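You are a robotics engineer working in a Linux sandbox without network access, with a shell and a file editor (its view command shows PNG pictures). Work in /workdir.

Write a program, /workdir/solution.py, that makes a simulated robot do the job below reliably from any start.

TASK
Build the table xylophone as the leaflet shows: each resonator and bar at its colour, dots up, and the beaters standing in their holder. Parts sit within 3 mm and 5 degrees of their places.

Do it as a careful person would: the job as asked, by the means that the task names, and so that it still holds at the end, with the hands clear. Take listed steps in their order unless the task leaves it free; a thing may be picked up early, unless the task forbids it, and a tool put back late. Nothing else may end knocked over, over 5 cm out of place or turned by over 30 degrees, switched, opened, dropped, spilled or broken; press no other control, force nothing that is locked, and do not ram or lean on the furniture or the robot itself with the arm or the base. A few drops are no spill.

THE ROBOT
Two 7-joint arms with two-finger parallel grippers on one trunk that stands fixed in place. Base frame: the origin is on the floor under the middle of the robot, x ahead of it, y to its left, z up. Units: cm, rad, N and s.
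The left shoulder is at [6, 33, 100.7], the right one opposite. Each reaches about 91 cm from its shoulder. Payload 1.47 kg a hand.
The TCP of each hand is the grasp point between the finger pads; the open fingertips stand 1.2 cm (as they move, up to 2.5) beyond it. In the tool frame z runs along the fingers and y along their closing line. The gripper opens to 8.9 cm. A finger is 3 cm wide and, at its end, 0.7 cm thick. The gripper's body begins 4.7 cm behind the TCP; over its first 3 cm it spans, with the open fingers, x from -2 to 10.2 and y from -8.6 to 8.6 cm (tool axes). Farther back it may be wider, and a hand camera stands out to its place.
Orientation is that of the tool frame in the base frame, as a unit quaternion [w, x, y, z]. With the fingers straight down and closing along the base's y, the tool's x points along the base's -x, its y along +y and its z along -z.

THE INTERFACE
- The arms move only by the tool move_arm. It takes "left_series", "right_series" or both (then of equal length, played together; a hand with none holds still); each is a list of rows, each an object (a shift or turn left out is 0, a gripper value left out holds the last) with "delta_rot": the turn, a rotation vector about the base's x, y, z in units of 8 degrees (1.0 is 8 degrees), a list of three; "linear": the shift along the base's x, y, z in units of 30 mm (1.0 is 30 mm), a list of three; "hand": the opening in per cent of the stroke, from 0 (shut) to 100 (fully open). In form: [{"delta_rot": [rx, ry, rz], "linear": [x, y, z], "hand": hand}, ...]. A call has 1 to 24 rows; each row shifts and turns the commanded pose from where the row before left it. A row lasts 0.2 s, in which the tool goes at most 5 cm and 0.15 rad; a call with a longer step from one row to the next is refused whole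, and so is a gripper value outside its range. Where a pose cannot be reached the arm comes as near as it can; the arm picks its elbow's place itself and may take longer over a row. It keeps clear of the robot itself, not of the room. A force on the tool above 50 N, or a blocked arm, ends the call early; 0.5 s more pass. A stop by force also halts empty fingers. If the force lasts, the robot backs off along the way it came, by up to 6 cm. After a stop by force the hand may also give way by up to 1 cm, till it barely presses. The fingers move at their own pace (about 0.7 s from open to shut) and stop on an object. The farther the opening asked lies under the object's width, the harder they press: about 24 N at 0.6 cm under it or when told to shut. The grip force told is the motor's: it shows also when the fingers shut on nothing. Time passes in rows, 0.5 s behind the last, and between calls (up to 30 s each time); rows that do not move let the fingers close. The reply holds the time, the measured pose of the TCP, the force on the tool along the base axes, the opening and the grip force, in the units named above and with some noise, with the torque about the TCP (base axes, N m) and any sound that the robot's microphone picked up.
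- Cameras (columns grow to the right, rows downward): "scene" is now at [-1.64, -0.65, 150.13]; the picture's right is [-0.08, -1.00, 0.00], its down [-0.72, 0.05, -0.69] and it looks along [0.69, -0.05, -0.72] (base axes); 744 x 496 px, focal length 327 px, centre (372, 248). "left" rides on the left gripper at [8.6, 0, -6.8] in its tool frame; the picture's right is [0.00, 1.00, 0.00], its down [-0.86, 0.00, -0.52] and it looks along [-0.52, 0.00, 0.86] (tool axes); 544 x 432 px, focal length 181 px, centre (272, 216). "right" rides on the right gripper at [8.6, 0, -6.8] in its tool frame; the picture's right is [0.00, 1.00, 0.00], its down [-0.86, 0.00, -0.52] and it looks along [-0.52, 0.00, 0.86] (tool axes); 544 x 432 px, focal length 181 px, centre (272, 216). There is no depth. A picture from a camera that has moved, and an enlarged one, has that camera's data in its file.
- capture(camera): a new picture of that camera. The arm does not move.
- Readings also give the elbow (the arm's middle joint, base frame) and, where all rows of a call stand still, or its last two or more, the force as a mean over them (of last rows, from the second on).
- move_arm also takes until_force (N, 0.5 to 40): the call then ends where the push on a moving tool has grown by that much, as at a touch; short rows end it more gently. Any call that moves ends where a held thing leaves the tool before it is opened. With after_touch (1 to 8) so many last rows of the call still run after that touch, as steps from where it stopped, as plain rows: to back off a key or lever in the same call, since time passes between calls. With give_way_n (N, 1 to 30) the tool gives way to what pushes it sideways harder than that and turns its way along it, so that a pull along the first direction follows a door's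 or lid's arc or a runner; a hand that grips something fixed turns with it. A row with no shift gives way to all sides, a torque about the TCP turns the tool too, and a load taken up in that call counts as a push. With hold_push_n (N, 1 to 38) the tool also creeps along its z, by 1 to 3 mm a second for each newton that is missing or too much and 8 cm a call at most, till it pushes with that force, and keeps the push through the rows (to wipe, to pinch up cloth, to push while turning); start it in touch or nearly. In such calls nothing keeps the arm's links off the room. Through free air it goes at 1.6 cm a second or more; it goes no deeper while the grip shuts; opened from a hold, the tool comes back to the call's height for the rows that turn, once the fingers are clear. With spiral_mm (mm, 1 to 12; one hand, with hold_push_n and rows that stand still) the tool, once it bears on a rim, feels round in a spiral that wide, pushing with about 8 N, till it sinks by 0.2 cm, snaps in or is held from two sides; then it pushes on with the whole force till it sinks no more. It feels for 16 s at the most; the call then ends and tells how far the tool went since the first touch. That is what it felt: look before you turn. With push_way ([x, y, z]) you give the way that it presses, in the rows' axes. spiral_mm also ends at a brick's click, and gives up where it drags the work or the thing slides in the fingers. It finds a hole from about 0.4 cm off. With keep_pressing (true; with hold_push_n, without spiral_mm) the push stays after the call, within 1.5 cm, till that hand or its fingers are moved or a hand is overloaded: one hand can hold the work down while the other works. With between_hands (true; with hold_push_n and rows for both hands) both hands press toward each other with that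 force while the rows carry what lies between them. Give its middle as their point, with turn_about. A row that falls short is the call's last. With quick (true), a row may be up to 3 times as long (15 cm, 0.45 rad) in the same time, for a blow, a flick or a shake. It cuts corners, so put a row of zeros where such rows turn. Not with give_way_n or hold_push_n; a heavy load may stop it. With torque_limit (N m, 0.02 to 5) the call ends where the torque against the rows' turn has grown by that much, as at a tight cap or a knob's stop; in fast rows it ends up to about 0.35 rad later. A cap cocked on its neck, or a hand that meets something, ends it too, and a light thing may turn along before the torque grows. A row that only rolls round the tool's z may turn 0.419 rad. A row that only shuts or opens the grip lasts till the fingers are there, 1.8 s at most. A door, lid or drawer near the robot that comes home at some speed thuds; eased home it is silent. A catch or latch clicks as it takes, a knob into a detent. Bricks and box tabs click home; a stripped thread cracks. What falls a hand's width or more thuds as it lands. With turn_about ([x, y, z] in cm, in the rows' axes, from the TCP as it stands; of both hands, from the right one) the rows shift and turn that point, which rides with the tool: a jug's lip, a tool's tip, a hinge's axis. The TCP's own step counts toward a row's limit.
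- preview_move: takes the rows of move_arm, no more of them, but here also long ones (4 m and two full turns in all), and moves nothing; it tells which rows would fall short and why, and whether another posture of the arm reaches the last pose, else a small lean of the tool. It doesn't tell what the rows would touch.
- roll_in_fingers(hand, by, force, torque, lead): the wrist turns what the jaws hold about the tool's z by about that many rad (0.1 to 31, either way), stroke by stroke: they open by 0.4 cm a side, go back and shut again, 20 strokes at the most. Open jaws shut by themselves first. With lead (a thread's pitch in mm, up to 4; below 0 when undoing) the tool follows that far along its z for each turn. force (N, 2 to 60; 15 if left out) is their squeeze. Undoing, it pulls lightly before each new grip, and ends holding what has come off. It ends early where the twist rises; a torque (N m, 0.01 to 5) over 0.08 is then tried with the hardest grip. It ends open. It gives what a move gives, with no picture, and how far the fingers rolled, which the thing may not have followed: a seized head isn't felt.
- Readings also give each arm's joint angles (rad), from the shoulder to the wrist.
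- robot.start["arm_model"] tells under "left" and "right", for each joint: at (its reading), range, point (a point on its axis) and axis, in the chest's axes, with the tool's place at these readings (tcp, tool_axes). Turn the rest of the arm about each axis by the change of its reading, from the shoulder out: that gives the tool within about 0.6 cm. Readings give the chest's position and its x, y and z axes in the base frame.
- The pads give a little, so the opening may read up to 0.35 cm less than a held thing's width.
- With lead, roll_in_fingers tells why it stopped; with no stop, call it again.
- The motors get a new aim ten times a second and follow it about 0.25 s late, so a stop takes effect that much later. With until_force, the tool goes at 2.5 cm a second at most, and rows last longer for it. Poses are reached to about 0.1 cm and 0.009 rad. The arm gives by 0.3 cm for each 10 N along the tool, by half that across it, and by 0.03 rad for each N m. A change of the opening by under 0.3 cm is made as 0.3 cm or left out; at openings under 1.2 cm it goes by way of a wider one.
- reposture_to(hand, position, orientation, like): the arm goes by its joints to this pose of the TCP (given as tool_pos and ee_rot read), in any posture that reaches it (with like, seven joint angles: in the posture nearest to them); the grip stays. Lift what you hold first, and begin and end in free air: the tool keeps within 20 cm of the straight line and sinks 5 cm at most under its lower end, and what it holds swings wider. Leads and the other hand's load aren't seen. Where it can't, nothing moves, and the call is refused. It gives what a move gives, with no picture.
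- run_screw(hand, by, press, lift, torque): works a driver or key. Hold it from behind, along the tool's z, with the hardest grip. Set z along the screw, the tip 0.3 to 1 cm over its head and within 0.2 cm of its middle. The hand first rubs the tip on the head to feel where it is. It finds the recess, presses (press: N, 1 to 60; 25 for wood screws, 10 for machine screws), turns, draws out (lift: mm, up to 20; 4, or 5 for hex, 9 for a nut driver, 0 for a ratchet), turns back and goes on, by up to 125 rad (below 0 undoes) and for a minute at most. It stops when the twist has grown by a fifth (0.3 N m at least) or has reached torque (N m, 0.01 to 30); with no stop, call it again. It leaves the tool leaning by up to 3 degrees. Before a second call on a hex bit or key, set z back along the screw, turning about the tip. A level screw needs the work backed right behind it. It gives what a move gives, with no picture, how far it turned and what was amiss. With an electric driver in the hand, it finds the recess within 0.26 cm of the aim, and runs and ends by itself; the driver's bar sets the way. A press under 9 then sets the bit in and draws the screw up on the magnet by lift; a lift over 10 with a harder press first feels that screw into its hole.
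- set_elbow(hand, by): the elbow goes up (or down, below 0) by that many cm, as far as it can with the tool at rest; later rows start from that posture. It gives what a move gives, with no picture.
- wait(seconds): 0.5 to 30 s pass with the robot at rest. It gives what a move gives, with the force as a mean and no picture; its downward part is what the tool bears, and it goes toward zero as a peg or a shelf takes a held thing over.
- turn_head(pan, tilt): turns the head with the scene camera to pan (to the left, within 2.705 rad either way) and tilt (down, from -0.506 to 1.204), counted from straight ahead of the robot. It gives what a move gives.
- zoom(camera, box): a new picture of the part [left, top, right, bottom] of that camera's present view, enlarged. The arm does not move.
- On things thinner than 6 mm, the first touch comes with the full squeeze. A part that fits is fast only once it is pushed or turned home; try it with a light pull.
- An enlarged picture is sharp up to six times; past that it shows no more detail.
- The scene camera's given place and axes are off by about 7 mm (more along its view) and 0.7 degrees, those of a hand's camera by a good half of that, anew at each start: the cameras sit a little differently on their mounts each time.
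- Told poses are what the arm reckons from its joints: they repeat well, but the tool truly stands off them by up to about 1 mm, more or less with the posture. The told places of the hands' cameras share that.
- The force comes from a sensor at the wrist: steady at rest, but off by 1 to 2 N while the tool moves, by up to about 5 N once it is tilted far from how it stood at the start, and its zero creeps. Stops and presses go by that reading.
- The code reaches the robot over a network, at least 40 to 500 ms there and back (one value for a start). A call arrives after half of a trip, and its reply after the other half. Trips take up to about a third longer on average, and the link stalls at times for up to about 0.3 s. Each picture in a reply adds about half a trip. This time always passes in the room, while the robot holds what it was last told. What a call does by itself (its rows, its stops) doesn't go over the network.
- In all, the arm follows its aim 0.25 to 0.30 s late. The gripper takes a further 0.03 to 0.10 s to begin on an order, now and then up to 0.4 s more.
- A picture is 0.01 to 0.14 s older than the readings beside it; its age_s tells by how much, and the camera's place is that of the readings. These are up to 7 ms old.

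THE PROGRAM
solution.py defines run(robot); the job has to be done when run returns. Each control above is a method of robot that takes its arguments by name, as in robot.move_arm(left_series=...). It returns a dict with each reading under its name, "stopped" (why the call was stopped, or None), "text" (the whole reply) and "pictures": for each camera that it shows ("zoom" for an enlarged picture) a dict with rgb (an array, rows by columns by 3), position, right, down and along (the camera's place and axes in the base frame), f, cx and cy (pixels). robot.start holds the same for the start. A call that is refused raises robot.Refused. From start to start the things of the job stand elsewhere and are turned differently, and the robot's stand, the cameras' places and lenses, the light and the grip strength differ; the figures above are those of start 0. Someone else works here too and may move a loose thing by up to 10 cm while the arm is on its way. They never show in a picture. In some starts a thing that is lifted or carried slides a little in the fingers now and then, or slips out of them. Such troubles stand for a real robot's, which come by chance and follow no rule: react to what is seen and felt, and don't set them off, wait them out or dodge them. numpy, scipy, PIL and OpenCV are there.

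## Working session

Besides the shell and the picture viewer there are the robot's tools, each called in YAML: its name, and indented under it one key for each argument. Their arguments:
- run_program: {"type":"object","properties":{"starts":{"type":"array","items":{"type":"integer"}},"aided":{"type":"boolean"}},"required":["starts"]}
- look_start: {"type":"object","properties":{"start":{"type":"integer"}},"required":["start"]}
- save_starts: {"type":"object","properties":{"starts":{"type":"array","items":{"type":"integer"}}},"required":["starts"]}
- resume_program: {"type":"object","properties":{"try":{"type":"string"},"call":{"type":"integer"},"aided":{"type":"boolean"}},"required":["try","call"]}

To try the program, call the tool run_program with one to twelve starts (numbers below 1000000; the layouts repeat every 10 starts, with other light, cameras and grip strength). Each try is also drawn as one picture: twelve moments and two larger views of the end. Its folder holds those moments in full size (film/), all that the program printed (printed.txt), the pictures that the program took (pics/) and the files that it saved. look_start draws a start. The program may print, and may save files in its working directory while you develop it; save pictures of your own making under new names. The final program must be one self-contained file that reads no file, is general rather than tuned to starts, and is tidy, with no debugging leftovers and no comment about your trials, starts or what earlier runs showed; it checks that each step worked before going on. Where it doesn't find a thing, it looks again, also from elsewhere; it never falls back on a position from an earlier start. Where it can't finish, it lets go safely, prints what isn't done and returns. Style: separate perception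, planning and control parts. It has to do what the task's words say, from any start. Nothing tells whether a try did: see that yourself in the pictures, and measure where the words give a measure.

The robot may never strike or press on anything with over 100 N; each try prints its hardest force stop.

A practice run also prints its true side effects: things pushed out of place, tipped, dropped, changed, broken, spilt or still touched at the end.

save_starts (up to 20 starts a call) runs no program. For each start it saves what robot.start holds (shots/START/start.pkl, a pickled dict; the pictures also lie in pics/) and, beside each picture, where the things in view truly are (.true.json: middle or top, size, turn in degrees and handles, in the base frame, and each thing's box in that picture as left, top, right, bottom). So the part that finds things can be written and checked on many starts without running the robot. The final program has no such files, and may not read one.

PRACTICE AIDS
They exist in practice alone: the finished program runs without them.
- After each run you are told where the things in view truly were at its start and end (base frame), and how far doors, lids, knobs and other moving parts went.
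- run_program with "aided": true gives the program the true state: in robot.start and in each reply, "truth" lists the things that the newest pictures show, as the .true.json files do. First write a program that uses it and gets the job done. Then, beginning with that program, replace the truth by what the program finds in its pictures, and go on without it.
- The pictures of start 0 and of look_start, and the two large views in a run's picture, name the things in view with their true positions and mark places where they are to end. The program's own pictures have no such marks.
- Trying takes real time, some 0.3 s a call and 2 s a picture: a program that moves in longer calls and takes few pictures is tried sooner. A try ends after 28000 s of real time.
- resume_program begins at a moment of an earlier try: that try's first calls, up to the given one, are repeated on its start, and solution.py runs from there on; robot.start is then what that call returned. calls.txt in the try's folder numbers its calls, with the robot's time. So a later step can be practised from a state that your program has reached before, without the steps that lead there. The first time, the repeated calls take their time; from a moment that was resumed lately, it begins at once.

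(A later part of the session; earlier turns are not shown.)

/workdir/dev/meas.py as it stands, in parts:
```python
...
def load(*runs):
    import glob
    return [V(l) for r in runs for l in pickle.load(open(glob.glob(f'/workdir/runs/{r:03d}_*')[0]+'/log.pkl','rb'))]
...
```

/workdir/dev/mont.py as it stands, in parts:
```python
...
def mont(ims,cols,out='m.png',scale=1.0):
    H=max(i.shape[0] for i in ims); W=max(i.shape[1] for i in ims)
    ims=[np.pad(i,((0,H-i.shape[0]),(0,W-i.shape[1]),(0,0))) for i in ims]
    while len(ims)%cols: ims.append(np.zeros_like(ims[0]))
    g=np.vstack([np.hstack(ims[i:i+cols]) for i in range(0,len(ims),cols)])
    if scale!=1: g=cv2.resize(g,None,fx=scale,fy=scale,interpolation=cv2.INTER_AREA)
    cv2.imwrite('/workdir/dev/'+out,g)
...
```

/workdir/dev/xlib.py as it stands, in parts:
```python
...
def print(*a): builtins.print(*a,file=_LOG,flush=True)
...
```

```bash
cd /workdir; ls; ls dev runs; cat dev/xlib.py; cat dev/kin.py; cat dev/k2.py
```

```text
dev
pics
runs
shots
solution.py
start0
dev:
b1.py
b2.py
b3.py
b4.py
b5.py
b6.py
b7.py
ba.pkl
c1.py
e1.py
e2.py
e3.py
e4.py
e5.py
e6.py
k2.py
k3.py
kin.py
m.png
meas.py
mont.py
xlib.py

runs:
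002_start1
003_start0
004_start0
005_start0
006_start0
007_start0
008_start0
009_start0
import numpy as np, pickle
from scipy.spatial.transform import Rotation as Rot
from scipy.optimize import least_squares
np.set_printoptions(precision=3,suppress=True,linewidth=170)
import builtins
_LOG=open("out.txt","w")
def print(*a): builtins.print(*a,file=_LOG,flush=True)
def ori(az,pitch,roll=0):
    R0=np.array([[1,0,0],[0,-1,0],[0,0,-1.]])
    return Rot.from_euler('z',az,degrees=True).as_matrix()@Rot.from_euler('y',-pitch,degrees=True).as_matrix()@R0@Rot.from_euler('z',roll,degrees=True).as_matrix()
class X:
    def __init__(s,robot):
        s.r=robot; s.last=robot.start; s.M=robot.start.get('arm_model') ; s.log=[]
    def fk(s,hand,q):
        m=s.M[hand]; R=np.eye(3); t=np.zeros(3)
        for a,p,d in zip(np.array(m['axis']),np.array(m['point']),np.array(q)-m['at']):
            r=Rot.from_rotvec(a/np.linalg.norm(a)*d).as_matrix()
            t=t+R@(p-r@p); R=R@r
        return R@np.array(m['tcp'])+t+[0,0,100.71], R@np.array(m['tool_axes']).T
    def ik(s,hand,p,R,q0):
        rg=np.array(s.M[hand]['range'])
        def f(q):
            P,RR=s.fk(hand,q); return np.r_[P-p,20*Rot.from_matrix(RR@R.T).as_rotvec(),0.05*(q-q0)]
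        r=least_squares(f,np.clip(q0,rg[:,0]+.01,rg[:,1]-.01),bounds=(rg[:,0],rg[:,1]))
        return r.x,np.linalg.norm(r.fun[:6])
    def pose(s,h):
        q=s.last[h+'_ee_rot']; return np.array(s.last[h+'_tool_pos']),Rot.from_quat([q[1],q[2],q[3],q[0]]).as_matrix()
    def up(s,r):
        s.last=r; return r
    def repo(s,h,p,R,like=(0,0.2,0,1.8,0,0.5,0)):
        q,e=s.ik(h,np.array(p,float),R,np.array(like,float)); print('ik',q,e)
        x,y,z,w=Rot.from_matrix(R).as_quat()
        s.up(s.r.reposture_to(hand=h,position=[float(v) for v in p],orientation=[w,x,y,z],like=[float(v) for v in q])); s.rep(h,p,R)
    def rep(s,h,p,R):
        P,RR=s.pose(h)
        print(h,'t',s.last['time_s'],'to',np.array(p),'err',P-p,np.degrees(Rot.from_matrix(RR@R.T).as_rotvec()),'q',s.last[h+'_joint angles'],'F',s.last[h+'_contact_force'],'w',s.last[h+'_width'],s.last['stopped'] or '')
    def go(s,h,p,R=None,hand=None,step=3.0,rstep=0.12,**k):
        P,RR=s.pose(h); p=np.array(p,float); R=RR if R is None else R
        d=p-P; w=Rot.from_matrix(R@RR.T).as_rotvec()
        n=int(max(1,np.ceil(np.linalg.norm(d)/step),np.ceil(np.linalg.norm(w)/rstep)))
        row={'linear':list(d/n/3),'delta_rot':list(np.degrees(w)/n/8)}
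        if hand is not None: row['hand']=hand
        while n>0:
            s.up(getattr(s.r,'move_arm')(**{h+'_series':[row]*min(n,24)},**k)); n-=24
        s.rep(h,p,R); return s.last
    def grip(s,h,w):
        s.up(s.r.move_arm(**{h+'_series':[{'hand':float(np.clip(w/8.9*100,0,100))}]})); print('grip',w,s.last[h+'_width'],s.last[h+'_finger_force'])
    def pic(s,cam,box=None,tag=''):
        r=s.r.capture(camera=cam) if box is None else s.r.zoom(camera=cam,box=[float(v) for v in box])
        p=r['pictures'][cam if box is None else 'zoom']
        s.log.append(dict(cam=cam,tag=tag,pic=p,read={k:v for k,v in s.last.items() if k not in('pictures','text','arm_model')}))
        return p
    def zat(s,cam,full,P,mag,tag=''):
        d=np.array(P)-full['position']; z=d@full['along']
        u=full['cx']+full['f']*(d@full['right'])/z; v=full['cy']+full['f']*(d@full['down'])/z
        H,W=full['rgb'].shape[:2]; w,hh=W/mag,H/mag
        l=np.clip(u-w/2,0,W-w); t=np.clip(v-hh/2,0,H-hh)
        return s.pic(cam,[l,t,l+w,t+hh],tag)
    def save(s):
        pickle.dump(s.log,open('log.pkl','wb'))
import numpy as np, pickle
from scipy.spatial.transform import Rotation as Rot
from scipy.optimize import least_squares
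S=pickle.load(open('/workdir/shots/0/start.pkl','rb'))
M=S['arm_model']
def fk(hand,q,full=False):
    m=M[hand]; R=np.eye(3); t=np.zeros(3); pts=[]
    for a,p,d in zip(np.array(m['axis']),np.array(m['point']),np.array(q)-m['at']):
        pts.append(R@p+t+[0,0,100.71])
        r=Rot.from_rotvec(a/np.linalg.norm(a)*d).as_matrix()
        t=t+R@(p-r@p); R=R@r
    P=R@np.array(m['tcp'])+t+[0,0,100.71]; RR=R@np.array(m['tool_axes']).T
    return (P,RR,pts) if full else (P,RR)
def ori(az,pitch,roll=0):
    "camera on top; az of approach, pitch from straight down (deg)"
    R0=np.array([[1,0,0],[0,-1,0],[0,0,-1.]])
    return Rot.from_euler('z',az,degrees=True).as_matrix()@Rot.from_euler('y',-pitch,degrees=True).as_matrix()@R0@Rot.from_euler('z',roll,degrees=True).as_matrix()
def wrist_dist(hand,p,R):
    sh=np.array([6,33 if hand=='left' else -33,100.71]); z=R[:,2]
    v=np.array(p)-24.7*z-sh; al=v@z; pe=np.linalg.norm(v-al*z)
    return np.hypot(al,pe-7.6)
def ik(hand,p,R,q0):
    rg=np.array(M[hand]['range'])
    def f(q):
        P,RR=fk(hand,q); return np.r_[P-p,20*Rot.from_matrix(RR@R.T).as_rotvec(),0.01*(q-q0)]
    r=least_squares(f,np.clip(q0,rg[:,0]+.01,rg[:,1]-.01),bounds=(rg[:,0],rg[:,1]))
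    return r.x,np.linalg.norm(r.fun[:6])
if __name__=='__main__':
    np.set_printoptions(precision=2,suppress=True,linewidth=150)
    for h in ['left','right']:
        q=np.array(M[h]['at']); print(h,fk(h,q)[0])
        for q4 in np.arange(2.4,3.16,0.1):
            q[3]=q4; print(round(q4,2),round(np.linalg.norm(fk(h,q,True)[2][4]-fk(h,q,True)[2][0]),2),end='; ')
        print()
    for name,p in [('rail far',[88,2,89]),('rail far end',[88,15,89]),('res mid',[83.5,0,87]),('res mid hi',[83.5,0,95]),('res red from left',[58,-32,81]),('bar',[80,0,90])]:
        print(name)
        for az in [0,-20,-50]:
            print('  az',az,[ (pt,round(wrist_dist('left',p,ori(az,pt)),1)) for pt in [0,20,30,40,50,60,70,80]])
    for h,p,az,pt in [('left',[88,2,89],0,60),('left',[83.5,0,87],-20,45),('right',[83.5,0,87],20,45),('left',[56,32,80],0,45),('left',[56,0,77],0,60),('right',[56,-32,80],0,45)]:
        q0=np.array(M[h]['at']); q0[6]+=np.pi
        print(h,p,ik(h,np.array(p),ori(az,pt),q0))
import numpy as np,pickle
from scipy.spatial.transform import Rotation as Rot
from kin import M,ori
np.set_printoptions(precision=2,suppress=True,linewidth=170)
def rod(a,t):
    K=np.array([[0,-a[2],a[1]],[a[2],0,-a[0]],[-a[1],a[0],0]]); return np.eye(3)+np.sin(t)*K+(1-np.cos(t))*K@K
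def fk(h,q):
    m=M[h]; R=np.eye(3); t=np.array([0,0,100.71]); A=[];P=[]
    for a,p,d in zip(np.array(m['axis']),np.array(m['point']),q-m['at']):
        a=a/np.linalg.norm(a); A.append(R@a);P.append(R@p+t); r=rod(a,d); t=t+R@(p-r@p); R=R@r
    p=R@m['tcp']+t; A=np.array(A);P=np.array(P)
    return p,R@np.array(m['tool_axes']).T,np.c_[np.cross(A,p-P),A*25].T,P
def ik(h,p,R,q,n=60):
    q=np.array(q,float)
    for i in range(n):
        a,B,J,P=fk(h,q); e=np.r_[p-a,25*Rot.from_matrix(R@B.T).as_rotvec()]
        if np.linalg.norm(e)<0.005: break
        d=J.T@np.linalg.solve(J@J.T+0.3*np.eye(6),e); q+=d*min(1,0.4/abs(d).max())
    return q,np.linalg.norm(e)
def follow(h,q,p,R,n=30):
    a,B,_,_=fk(h,np.array(q)); w=Rot.from_matrix(R@B.T).as_rotvec()
    for s in np.arange(1,n+1)/n: q,e=ik(h,a+(p-a)*s,Rot.from_rotvec(w*s).as_matrix()@B,q)
    return q,e
if __name__=='__main__':
    print(follow('left',[0.007,-0.368,-0.009,2.599,-0.014,0.126,0.009],np.array([78,12,98]),ori(-10,45)),'[0.073,0.56,0.234,1.59,-0.644,0.262,0.609]')
    print(follow('left',[0.073,0.56,0.234,1.59,-0.644,0.262,0.609],np.array([60,12,88]),ori(-10,45)),'[0.625, 0.297, -0.363, 2.08, -2.044, -0.003, 2.189]')
    print(follow('left',[0.037,-0.176,0.019,2.738,0.134,-0.293,-0.098],np.array([81,13,95]),ori(-10,50)),'[0.7, 0.77, -0.501, 1.475, 0.869, 0.147, -0.508]')
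    def sweep(p,R,q0):
        q,e=ik('left',np.array(p),R,q0,200); print(p,e.round(3)); last=None; out=[]
        for i in range(120):
            J=fk('left',q)[2]; n=np.linalg.svd(J)[2][-1]
            if last is not None and n@last<0: n=-n
            last=n; q,e=ik('left',np.array(p),R,q+0.12*n)
            if i%8==0: P=fk('left',q)[3]; print('  ',(q+np.pi)%(2*np.pi)-np.pi,'elbow',P[3].round(0),'wrist',P[4].round(0))
    sweep([87,2,89],ori(-4,58),[0.3,1,0,0.9,-0.7,0.5,0.7])
    sweep([58,3,79],ori(3,58),[0.5,0.5,0,2,0,-0.5,0])
```

```bash
cd /workdir; cat dev/meas.py; cat dev/mont.py; cat dev/e6.py
```

```text
import numpy as np, cv2, pickle
from scipy.spatial.transform import Rotation as Rot
from scipy.optimize import least_squares
np.set_printoptions(precision=3,suppress=True,linewidth=170)
class V:
    def __init__(s,l):
        p=l['pic']; s.cam=l['cam']; s.rgb=p['rgb']; s.p0=np.array(p['position'],float)
        R=np.c_[p['right'],p['down'],p['along']]; u,_,vt=np.linalg.svd(R); s.R0=u@vt
        s.f=p['f']; s.c=np.array([p['cx'],p['cy']])-0.5; s.fix(np.zeros(6)); s.read=l.get('read')
        s.img=cv2.GaussianBlur(s.rgb.astype(np.float32),(0,0),0.8)
    def fix(s,d):
        s.p=s.p0+s.R0@d[:3]; s.R=s.R0@Rot.from_rotvec(d[3:]).as_matrix()
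    def pr(s,P):
        q=(np.asarray(P)-s.p)@s.R; return s.f*q[...,:2]/q[...,2:]+s.c
    def ray(s,uv):
        uv=np.asarray(uv,float); d=np.concatenate([(uv-s.c)/s.f,np.ones(uv.shape[:-1]+(1,))],-1)@s.R.T; return d
    def at(s,uv,z):
        d=s.ray(uv); return s.p+d*((z-s.p[2])/d[...,2])[...,None]
    def ortho(s,x0,x1,y0,y1,z,res=0.02,T=None):
        xs=np.arange(x1,x0,-res); ys=np.arange(y1,y0,-res)
        P=np.stack(np.broadcast_arrays(xs[:,None],ys[None,:],z),-1)
        if T is not None: P=P@T[0].T+T[1]
        uv=s.pr(P).astype(np.float32); return cv2.remap(s.rgb,uv[...,0],uv[...,1],cv2.INTER_CUBIC)
def edges(v,P,Tn,rng):
    uv=v.pr(P); t=v.pr(P+Tn*0.01)-uv; t/=np.linalg.norm(t,axis=1)[:,None]; n=np.c_[t[:,1],-t[:,0]]
    s=np.arange(-rng-1,rng+1.01,0.5); q=(uv[:,None]+s[None,:,None]*n[:,None]).astype(np.float32)
    pr=cv2.remap(v.img,q[...,0],q[...,1],cv2.INTER_LINEAR,borderMode=cv2.BORDER_REPLICATE)
    g=np.linalg.norm(pr[:,2:]-pr[:,:-2],axis=2); k=g[:,1:-1].argmax(1)+1; i=np.arange(len(P))
    a,b,c=g[i,k-1],g[i,k],g[i,k+1]; off=s[k+1]+0.25*(a-c)/np.minimum(a-2*b+c,-1e-6)
    H,W=v.img.shape[:2]; ok=(uv[:,0]>rng+2)&(uv[:,0]<W-rng-3)&(uv[:,1]>rng+2)&(uv[:,1]<H-rng-3)&(b>=a)&(b>=c)&(((P-v.p)@v.R[:,2])>1)
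    return uv+off[:,None]*n,n,b*ok,pr
def circ(c,r,n=24):
    a=np.arange(n)*2*np.pi/n; return np.array(c)+r*np.c_[np.cos(a),np.sin(a),0*a],np.c_[-np.sin(a),np.cos(a),0*a]
def line(a,b,n=12):
    a=np.array(a,float);b=np.array(b,float); return a+(b-a)*((np.arange(n)+.5)/n)[:,None],np.tile((b-a)/np.linalg.norm(b-a),(n,1))
def Rz(a): return Rot.from_euler('z',a).as_matrix()
def load(*runs):
    import glob
    return [V(l) for r in runs for l in pickle.load(open(glob.glob(f'/workdir/runs/{r:03d}_*')[0]+'/log.pkl','rb'))]
def cyl(v,a,b,r,n=6):
    a=np.array(a,float);b=np.array(b,float); t=(b-a)/np.linalg.norm(b-a); d=v.p-a; d-=t*(d@t); L=np.linalg.norm(d); d/=L; s=np.cross(t,d); k=r/L
    return [line(a+r*(k*d+sg*np.sqrt(1-k*k)*s),b+r*(k*d+sg*np.sqrt(1-k*k)*s),n) for sg in(1,-1)]
def sph(v,c,r,n=24):
    d=v.p-c; L=np.linalg.norm(d); d=d/L; a=np.cross(d,[0,1,0.1]); a/=np.linalg.norm(a); b=np.cross(d,a); t=np.arange(n)*2*np.pi/n; k=r/L
    return c+r*k*d+r*np.sqrt(1-k*k)*(np.outer(np.cos(t),a)+np.outer(np.sin(t),b)),np.outer(-np.sin(t),a)+np.outer(np.cos(t),b)
def cat(L): return np.vstack([l[0] for l in L]),np.vstack([l[1] for l in L])
def fit(Vs,model,x,rngs=(0.25,0.15,0.08,0.05),name='',minw=6):
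    x=np.array(x,float); x0=x.copy()
    for rg in rngs:
        M=[]
        for v in Vs:
            P,T=model(x,v); dist=np.linalg.norm(P.mean(0)-v.p); e,n,w,pr=edges(v,P,T,int(max(2,round(rg*v.f/dist))))
            ok=(w>minw); M.append((e,n,ok,dist/v.f*10))
        def res(x): return np.r_[np.concatenate([(((v.pr(model(x,v)[0])-e)*n).sum(1)*s)[ok] for v,(e,n,ok,s) in zip(Vs,M)]),0.01*(x-x0)]
        f=least_squares(res,x,loss='cauchy',f_scale=rg*2); x=f.x
    print(name,x,'n',len(f.fun),'inl',(abs(f.fun)<0.15).mean().round(2)); return x
def calibrated(*runs):
    Vs=[v for v in load(*runs) if v.cam!='scene']; x,keys=pickle.load(open('/workdir/dev/ba.pkl','rb'))
    for v in Vs:
        d=(x[6:12] if v.cam=='left' else x[12:18]).copy(); k=tuple(np.round(v.p0,0))
        if k in keys: d+=x[18+6*keys.index(k):][:6]
        v.fix(d); v.good=k in keys
    return Vs,x
def show(v,PT):
    im=cv2.resize(v.rgb[:,:,::-1],None,fx=1,fy=1).copy()
    for u in v.pr(PT[0]):
        if abs(u).max()<5000: cv2.circle(im,tuple(int(round(a*16)) for a in u),12,(0,255,0),-1,cv2.LINE_AA,4)
    return im
import sys,cv2,numpy as np,glob,os
def mont(ims,cols,out='m.png',scale=1.0):
    H=max(i.shape[0] for i in ims); W=max(i.shape[1] for i in ims)
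    ims=[np.pad(i,((0,H-i.shape[0]),(0,W-i.shape[1]),(0,0))) for i in ims]
    while len(ims)%cols: ims.append(np.zeros_like(ims[0]))
    g=np.vstack([np.hstack(ims[i:i+cols]) for i in range(0,len(ims),cols)])
    if scale!=1: g=cv2.resize(g,None,fx=scale,fy=scale,interpolation=cv2.INTER_AREA)
    cv2.imwrite('/workdir/dev/'+out,g)
if __name__=='__main__':
    run=glob.glob(f'/workdir/runs/{int(sys.argv[1]):03d}_*')[0]; cols=int(sys.argv[2]); sc=float(sys.argv[3])
    ims=[]
    for a in sys.argv[4:]:
        f=sorted(glob.glob(f'{run}/pics/{int(a):03d}_*.png'))[0]; im=cv2.imread(f)
        cv2.putText(im,os.path.basename(f)[:-4],(3,14),0,0.5,(0,255,255),1); ims.append(im)
    mont(ims,cols,scale=sc)
def run(robot):
    x=X(robot)
    x.repo('right',[50,-40,103],ori(0,45))
    x.repo('left',[65,15,100],ori(0,50))
    R=ori(-4,58); p=np.array([85,2,95.])
    x.repo('left',p,R,like=[0.42,1.16,-0.14,0.87,-0.9,0.23,1.16])
    def st(tag):
        P,RR=x.pose('left'); P2,R2=x.fk('left',np.array(x.last['left_joint angles']))
        print(tag,P-p,np.degrees(Rot.from_matrix(RR@R.T).as_rotvec()).round(2),np.degrees(Rot.from_matrix(R2@R.T).as_rotvec()).round(2))
    def mv(lin=(0,0,0),rot=(0,0,0),n=1,z=0,**k):
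        x.up(robot.move_arm(left_series=[{'linear':[a/3/n for a in lin],'delta_rot':[a/8/n for a in rot]}]*n+[{}]*z,**k))
    st('start')
    for i in range(3): mv(); st('zero')
    x.up(robot.wait(seconds=1)); st('wait')
    for i in range(8): mv(rot=(0,0,0.1)); st('yaw+.1')
    for i in range(5): mv(rot=(0,0,-0.16)); st('yaw-.16')
    for i in range(6): mv(lin=(0,0,-0.25)); st('down')
    for i in range(3): mv(lin=(0,0,0.5),n=2,z=2); st('up')
    for i in range(3): mv(lin=(0,0,-0.5),n=3,until_force=5); st('guard')
    for i in range(3): mv(lin=(0.03,0,0)); st('x+.03')
```

View /workdir/start0/pics/000_scene.png

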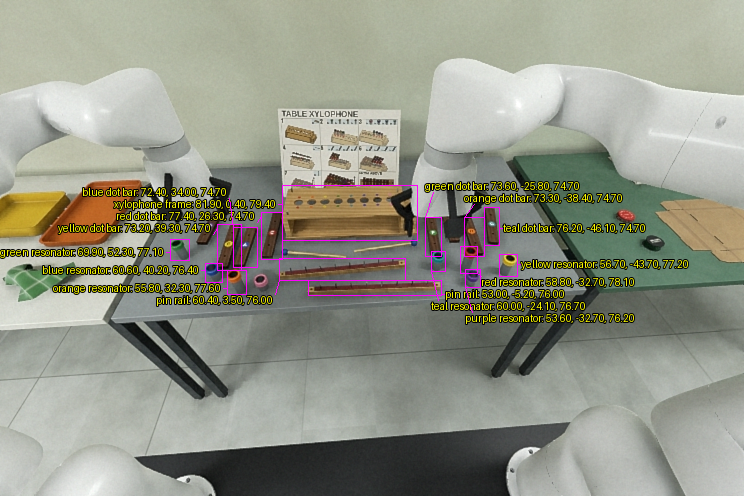

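```bash
cd /workdir; for r in runs/*; do echo $r; ls $r/pics | grep png | tr '\n' ' '; echo; done; ls shots/0 shots/0/pics; ls pics | head; cat shots/1/pics/000_scene.true.json | head -c 1800
```

```text
runs/002_start1
000_left.png 000_right.png 000_scene.png 
runs/003_start0
000_left.png 000_right.png 000_scene.png 002_scene.png 003_zoom.png 004_zoom.png 005_zoom.png 006_zoom.png 
runs/004_start0
000_left.png 000_right.png 000_scene.png 004_scene.png 006_left.png 007_zoom.png 008_zoom.png 009_zoom.png 010_zoom.png 011_zoom.png 014_left.png 015_zoom.png 016_zoom.png 020_right.png 021_zoom.png 022_zoom.png 023_zoom.png 
runs/005_start0
000_left.png 000_right.png 000_scene.png 005_left.png 006_zoom.png 007_zoom.png 010_left.png 011_zoom.png 012_zoom.png 014_left.png 015_zoom.png 016_zoom.png 019_left.png 020_zoom.png 021_zoom.png 025_right.png 026_zoom.png 027_zoom.png 029_right.png 030_zoom.png 031_zoom.png 034_right.png 035_zoom.png 036_zoom.png 038_right.png 039_zoom.png 040_zoom.png 044_left.png 045_zoom.png 046_zoom.png 049_left.png 050_zoom.png 051_zoom.png 053_left.png 054_zoom.png 055_zoom.png 063_right.png 065_zoom.png 066_left.png 069_zoom.png 070_left.png 072_zoom.png 073_left.png 075_zoom.png 076_left.png 
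runs/006_start0
000_left.png 000_right.png 000_scene.png 007_right.png 008_zoom.png 011_right.png 012_zoom.png 016_right.png 017_zoom.png 019_right.png 020_zoom.png 028_left.png 029_zoom.png 030_zoom.png 035_left.png 036_zoom.png 037_zoom.png 042_left.png 043_zoom.png 044_zoom.png 049_left.png 050_zoom.png 051_zoom.png 055_left.png 057_zoom.png 058_zoom.png 063_left.png 064_zoom.png 065_zoom.png 
runs/007_start0
000_left.png 000_right.png 000_scene.png 006_scene.png 007_zoom.png 009_scene.png 010_zoom.png 014_scene.png 015_zoom.png 017_scene.png 018_zoom.png 
runs/008_start0
000_left.png 000_right.png 000_scene.png 005_left.png 008_left.png 009_zoom.png 018_left.png 019_zoom.png 024_left.png 029_left.png 035_left.png 037_left.png 045_left.png 046_zoom.png 048_zoom.png 049_zoom.png 056_left.png 059_left.png 062_scene.png 063_zoom.png 
runs/009_start0
000_left.png 000_right.png 000_scene.png 
shots/0:
pics
start.pkl

shots/0/pics:
000_left.json
000_left.png
000_left.true.json
000_right.json
000_right.png
000_right.true.json
000_scene.json
000_scene.png
000_scene.true.json
{"time_s": 0.0, "things": [{"name": "xylophone frame", "centre": [82.3, 0.8, 79.4], "size": [42.4, 15.6, 10.7], "yaw": -92.0, "tilt": 0, "foot_top_z": [74.0, 84.7], "box": [291, 185, 421, 238]}, {"name": "pin rail", "centre": [54.9, 1.2, 76.0], "size": [36.8, 1.6, 4.1], "yaw": -88.0, "tilt": 0, "foot_top_z": [74.0, 78.1], "box": [290, 275, 422, 292]}, {"name": "pin rail", "centre": [59.8, -0.3, 76.0], "size": [36.8, 1.6, 4.1], "yaw": -93.0, "tilt": 0, "foot_top_z": [74.0, 78.1], "box": [299, 262, 426, 277]}, {"name": "red resonator", "centre": [59.0, -32.1, 78.1], "size": [3.5, 3.3, 8.2], "yaw": 69.0, "tilt": 0, "foot_top_z": [74.0, 82.2], "box": [465, 251, 483, 277]}, {"name": "red dot bar", "centre": [74.0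, 26.6, 74.7], "size": [3.2, 20.0, 1.4], "yaw": -91.0, "tilt": 0, "foot_top_z": [74.0, 75.4], "box": [265, 219, 281, 264]}, {"name": "orange resonator", "centre": [55.2, 31.7, 77.6], "size": [3.5, 3.3, 7.3], "yaw": 94.0, "tilt": 0, "foot_top_z": [74.0, 81.3], "box": [235, 266, 254, 291]}, {"name": "orange dot bar", "centre": [74.2, -38.2, 74.7], "size": [3.2, 19.2, 1.4], "yaw": -98.0, "tilt": 0, "foot_top_z": [74.0, 75.4], "box": [469, 215, 487, 259]}, {"name": "yellow resonator", "centre": [53.7, -44.4, 77.2], "size": [3.5, 3.3, 6.5], "yaw": 98.0, "tilt": 0, "foot_top_z": [74.0, 80.5], "box": [512, 268, 531, 291]}, {"name": "yellow dot bar", "centre": [75.9, 38.4, 74.7], "size": [3.2, 18.4, 1.4], "yaw": -96.0, "tilt": 0, "foot_top_z": [74.0, 75.4], "box": [225, 229, 251, 258]}, {"name": "green resonator", "centre": [58.3, 46.2, 77.1], "size": [3.5, 3.3, 6.1], "yaw": 126.0, "tilt": 0, "foot_top_z": [74.0, 80.1], "box": [185, 261, 205, 283]}, {"name": "green dot bar", "centre": [79.3, -25.8, 74.7], "size": [3.2, 17.6, 1.4], "yaw": -94.0, "tilt": 0, "foot_top_z": [74.0
```

```bash
cd /workdir/dev; python3 mont.py 8 3 0.8 5 8 18 24 29 35 45 56 59; cp m.png m1.png; python3 mont.py 3 2 0.85 3 4 5 6; cp m.png m2.png
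```

```text
(no output)
```

View /workdir/dev/m1.png

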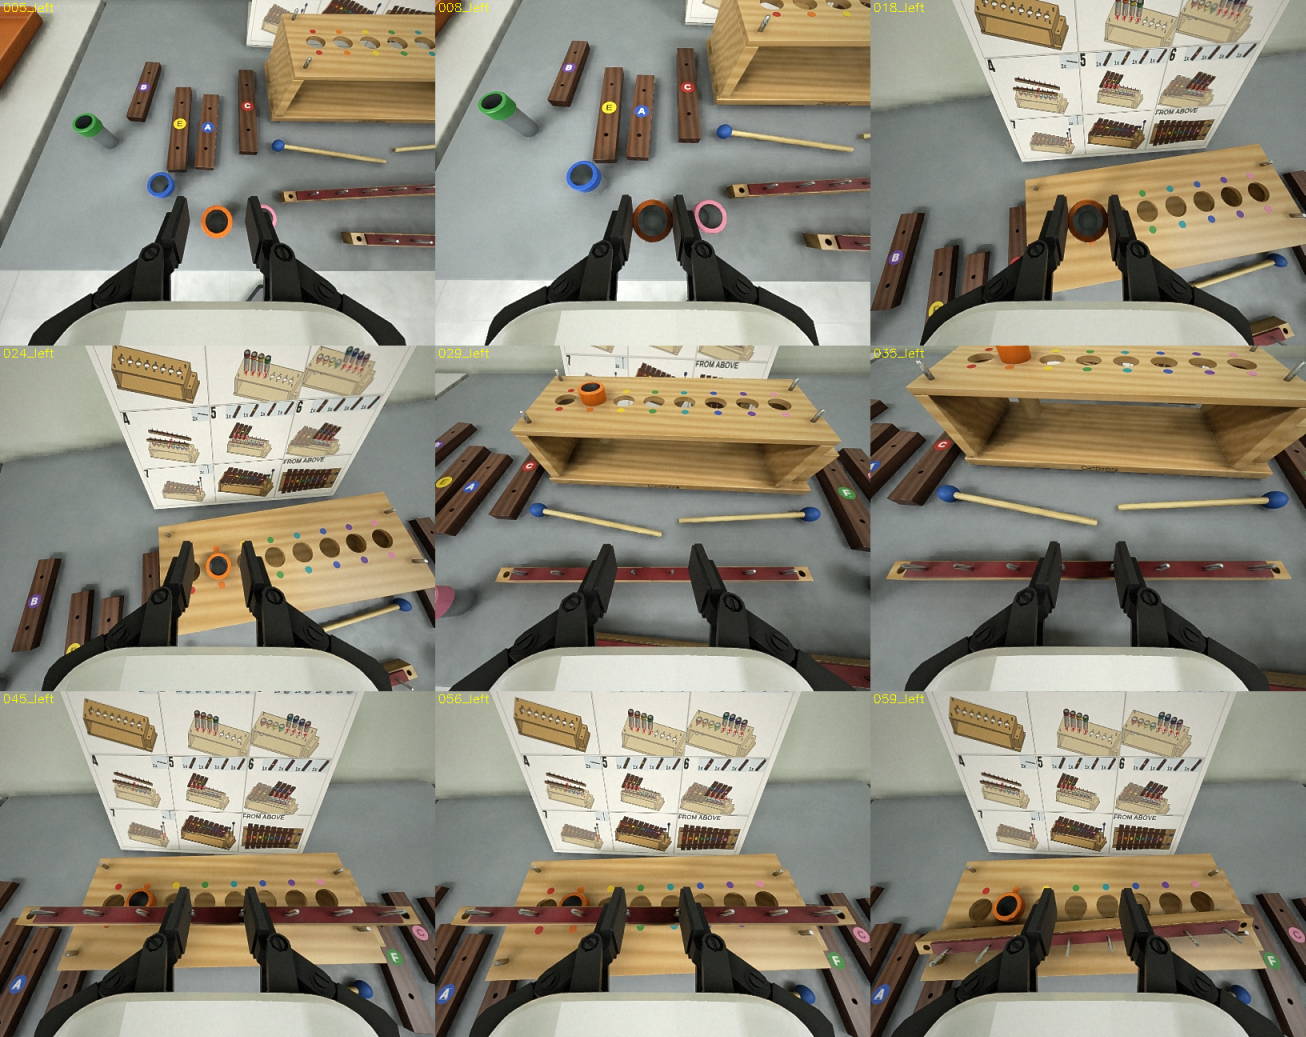

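View /workdir/dev/m2.png

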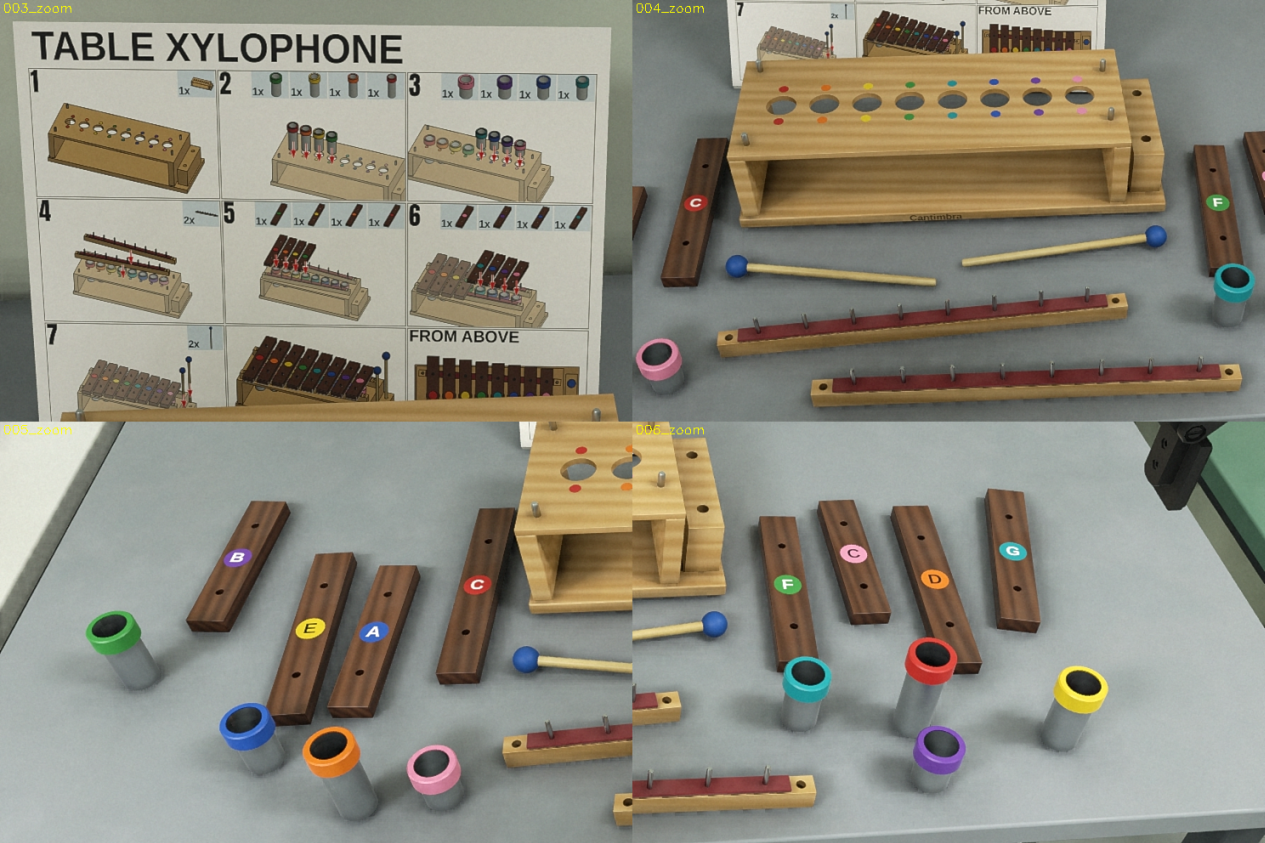

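```bash
cd /workdir; cat runs/009_start0/out.txt | cut -c1-170 | tail -36; python3 - <<'E'
import json,pickle,numpy as np
for s in range(20):
    t=json.load(open(f'shots/{s}/pics/000_scene.true.json'))['things']; S=pickle.load(open(f'shots/{s}/start.pkl','rb'))
    print(s,t[0]['centre'],t[0]['yaw'],t[0]['foot_top_z'],S['chest position'],S['head pan, tilt'],np.round(S['pictures']['scene']['position'],1),S['pictures']['scene']['f'])
print(S['arm_model']['left'])
E
```

```text
left t 8.8 to [ 65  15 100] err [ 0.01  0.07 -0.05] [-0.048 -0.055  0.104] q [0.333, 0.115, -0.075, 2.101, -1.227, 0.204, 1.398] F [0.3, 1.4, 0.5] w 8.87 
ik [ 0.44   0.962 -0.125  1.058 -0.917  0.247  1.15 ] 6.099564108299819e-05
left t 11.1 to [85.  2. 95.] err [ 0.04 -0.02  0.02] [0.07  0.2   0.104] q [0.436, 0.963, -0.117, 1.052, -0.913, 0.257, 1.141] F [0.1, 1.7, 0.4] w 8.87 
start [ 0.04 -0.02  0.02] [0.07 0.2  0.1 ] [0.13 0.1  0.17]
zero [0.03 0.   0.01] [0.07 0.2  0.1 ] [0.11 0.14 0.11]
zero [0.03 0.   0.01] [0.07 0.2  0.1 ] [0.21 0.13 0.05]
zero [0.03 0.   0.01] [0.07 0.2  0.1 ] [0.21 0.13 0.05]
wait [0.03 0.   0.01] [0.07 0.2  0.1 ] [0.21 0.13 0.05]
yaw+.1 [0.03 0.   0.01] [0.07 0.2  0.1 ] [0.21 0.13 0.05]
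yaw+.1 [0.03 0.   0.01] [0.07 0.2  0.1 ] [0.21 0.13 0.05]
yaw+.1 [0.03 0.   0.01] [0.07 0.2  0.1 ] [0.21 0.13 0.05]
yaw+.1 [ 0.01 -0.07  0.02] [0.1  0.2  0.52] [0.14 0.23 0.51]
yaw+.1 [ 0.03 -0.01  0.01] [0.1  0.2  0.52] [0.22 0.16 0.59]
yaw+.1 [ 0.03 -0.01  0.01] [0.1  0.2  0.52] [0.22 0.16 0.59]
yaw+.1 [ 0.03 -0.01  0.01] [0.1  0.2  0.52] [0.22 0.16 0.59]
yaw+.1 [ 0.03 -0.01  0.01] [0.1  0.2  0.52] [0.22 0.16 0.59]
yaw-.16 [ 0.03 -0.01  0.01] [0.1  0.2  0.52] [0.22 0.16 0.59]
yaw-.16 [ 0.03 -0.01  0.01] [0.1  0.2  0.52] [0.22 0.16 0.59]
yaw-.16 [ 0.03 -0.01  0.01] [0.1  0.2  0.52] [0.22 0.16 0.59]
yaw-.16 [0.04 0.02 0.01] [0.07 0.1  0.11] [0.2  0.1  0.17]
yaw-.16 [0.03 0.   0.02] [0.07 0.1  0.11] [0.2  0.1  0.06]
down [ 0.03 -0.03 -0.23] [0.13 0.2  0.  ] [ 0.11  0.16 -0.01]
down [ 0.02 -0.02 -0.48] [0.12 0.1  0.01] [0.12 0.13 0.04]
down [ 0.01 -0.02 -0.72] [0.07 0.2  0.1 ] [0.11 0.13 0.16]
down [ 0.03  0.01 -0.97] [0.07 0.2  0.1 ] [0.13 0.13 0.09]
down [ 0.02 -0.04 -1.17] [0.06 0.04 0.1 ] [0.17 0.08 0.04]
down [ 0.03 -0.07 -1.52] [0.22 0.04 0.06] [ 0.17  0.1  -0.01]
up [ 0.03 -0.03 -0.97] [0.06 0.04 0.1 ] [0.28 0.09 0.1 ]
up [ 0.02  0.04 -0.49] [0.06 0.04 0.1 ] [0.05 0.08 0.07]
up [ 0.03  0.   -0.01] [0.06 0.04 0.1 ] [0.07 0.08 0.04]
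guard [ 0.03 -0.03 -0.53] [0.13 0.2  0.  ] [0.13 0.16 0.1 ]
guard [ 0.05  0.03 -0.98] [0.17 0.2  0.16] [0.13 0.09 0.03]
guard [ 0.02  0.   -1.56] [0.12 0.04 0.  ] [0.12 0.06 0.01]
x+.03 [ 0.03  0.   -1.55] [0.12 0.04 0.  ] [ 0.06  0.12 -0.01]
x+.03 [ 0.03  0.01 -1.55] [0.12 0.04 0.  ] [ 0.06  0.12 -0.01]
x+.03 [ 0.14 -0.03 -1.53] [0.12 0.04 0.  ] [0.02 0.03 0.03]
0 [81.9, 0.4, 79.4] -91.0 [74.0, 84.7] [0.02, -0.0, 100.71] [-0.075, 0.808] [ -1.6  -0.6 150.1] 327.1
1 [82.3, 0.8, 79.4] -92.0 [74.0, 84.7] [0.0, -0.02, 100.71] [-0.031, 0.81] [ -1.6  -0.3 150.1] 327.8
2 [77.9, 1.2, 79.4] -93.0 [74.0, 84.7] [-0.0, 0.0, 100.72] [0.005, 0.806] [ -1.6   0.  150.1] 290.2
3 [78.9, -0.9, 79.4] -85.0 [74.0, 84.7] [-0.0, -0.0, 100.69] [-0.019, 0.817] [ -1.7  -0.2 150. ] 311.1
4 [83.5, 0.2, 79.4] -91.0 [74.0, 84.7] [0.0, 0.02, 100.68] [-0.007, 0.801] [-1.600e+00 -1.000e-01  1.502e+02] 323.9
5 [77.4, -0.8, 79.4] -90.0 [74.0, 84.7] [-0.0, 0.0, 100.72] [0.002, 0.801] [ -1.6   0.  150.2] 290.6
6 [78.8, -0.6, 79.4] -88.0 [74.0, 84.7] [0.02, 0.0, 100.7] [0.01, 0.799] [-1.600e+00  1.000e-01  1.502e+02] 315.5
7 [78.7, 1.0, 79.4] -90.0 [74.0, 84.7] [-0.0, 0.0, 100.69] [0.052, 0.841] [ -1.8   0.4 149.9] 342.8
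8 [78.0, -1.1, 79.4] -89.0 [74.0, 84.7] [-0.01, 0.0, 100.7] [-0.005, 0.819] [ -1.7  -0.  150. ] 282.1
9 [82.7, 0.5, 79.4] -80.0 [74.0, 84.7] [0.01, 0.01, 100.71] [0.019, 0.62] [ -0.8   0.2 151.8] 307.1
10 [81.9, 0.4, 79.4] -91.0 [74.0, 84.7] [-0.02, -0.02, 100.7] [-0.054, 0.813] [ -1.7  -0.5 150.1] 325.5
11 [82.3, 0.8, 79.4] -92.0 [74.0, 84.7] [0.01, 0.01, 100.69] [-0.017, 0.791] [ -1.5  -0.2 150.3] 283.6
12 [77.9, 1.2, 79.4] -93.0 [74.0, 84.7] [-0.01, 0.01, 100.69] [-0.026, 0.817] [ -1.6  -0.2 150.1] 384.4
13 [78.9, -0.8, 79.4] -85.0 [74.0, 84.7] [0.01, -0.01, 100.7] [0.003, 0.796] [ -1.6   0.  150.2] 286.8
14 [83.5, 0.2, 79.4] -91.0 [74.0, 84.7] [0.0, 0.01, 100.71] [0.051, 0.827] [ -1.7   0.4 150. ] 309.2
15 [77.4, -0.8, 79.4] -90.0 [74.0, 84.7] [-0.01, -0.0, 100.7] [0.005, 0.808] [ -1.6   0.  150.1] 371.7
16 [78.8, -0.6, 79.4] -88.0 [74.0, 84.7] [0.01, -0.02, 100.69] [-0.044, 0.827] [ -1.7  -0.4 150. ] 336.9
17 [78.7, 1.0, 79.4] -90.0 [74.0, 84.7] [0.01, 0.01, 100.7] [-0.007, 0.81] [-1.600e+00 -1.000e-01  1.501e+02] 368.5
18 [78.0, -1.1, 79.4] -89.0 [74.0, 84.7] [-0.0, 0.0, 100.7] [-0.014, 0.824] [-1.7e+00 -1.0e-01  1.5e+02] 340.5
19 [82.7, 0.5, 79.4] -80.0 [74.0, 84.7] [-0.01, -0.01, 100.7] [-0.024, 0.651] [ -0.9  -0.2 151.5] 329.8
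{'at': [1.49522, -0.59533, -0.8416, 2.01795, -0.43197, 1.54898, -2.38237], 'range': [[-3.05433, 3.05433], [-2.02458, 2.05949], [-3.05433, 3.05433], [-0.05236, 3.15905], [-3.05433, 3.05433], [-1.65806, 3.10669], [-3.05433, 3.05433]], 'point': [[6.0, 33.0, 0.0], [6.0, 33.0, 0.0], [4.76, 49.39, 24.26], [8.88, 46.79, 26.22], [36.09, 25.51, 32.54], [36.09, 25.51, 32.54], [41.62, 20.29, 22.84]], 'axis': [[0.0, 0.0, -1.0], [0.9972, 0.0754, 0.0], [0.0423, -0.5592, -0.8279], [0.6178, 0.6659, -0.4182], [-0.7263, 0.6871, 0.0211], [0.6873, 0.7264, 0.0004], [-0.0008, 0.0002, 1.0]], 'slides': [False, False, False, False, False, False, False], 'tcp': [41.63, 20.29, 7.86], 'tool_axes': [[-1.0, -0.0016, -0.0008], [-0.0016, 1.0, -0.0002], [0.0008, -0.0002, -1.0]]}
```

```bash
cd /workdir/dev; cat e4.py; python3 - <<'E'
import cv2,numpy as np
from mont import mont
ims=[cv2.imread(f'/workdir/shots/{s}/pics/000_scene.png')[90:340,130:590] for s in range(1,10)]
mont(ims,3,scale=0.95)
E
```

```text
def run(robot):
    x=X(robot)
    x.repo('right',[45,-43,103],ori(0,45))
    x.repo('left',[52,-8,108],ori(-90,90),like=(-0.3,0.2,0.5,1.8,1,1,0))
    for roll in (-37,53):
        x.go('left',[52,-8,108],ori(-90,90,roll))
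        for w in (8.9,3.8):
            x.grip('left',w); f=x.pic('scene',tag='grip'); x.zat('scene',f,[52,3,108],3,tag='grip')
    x.save()
```

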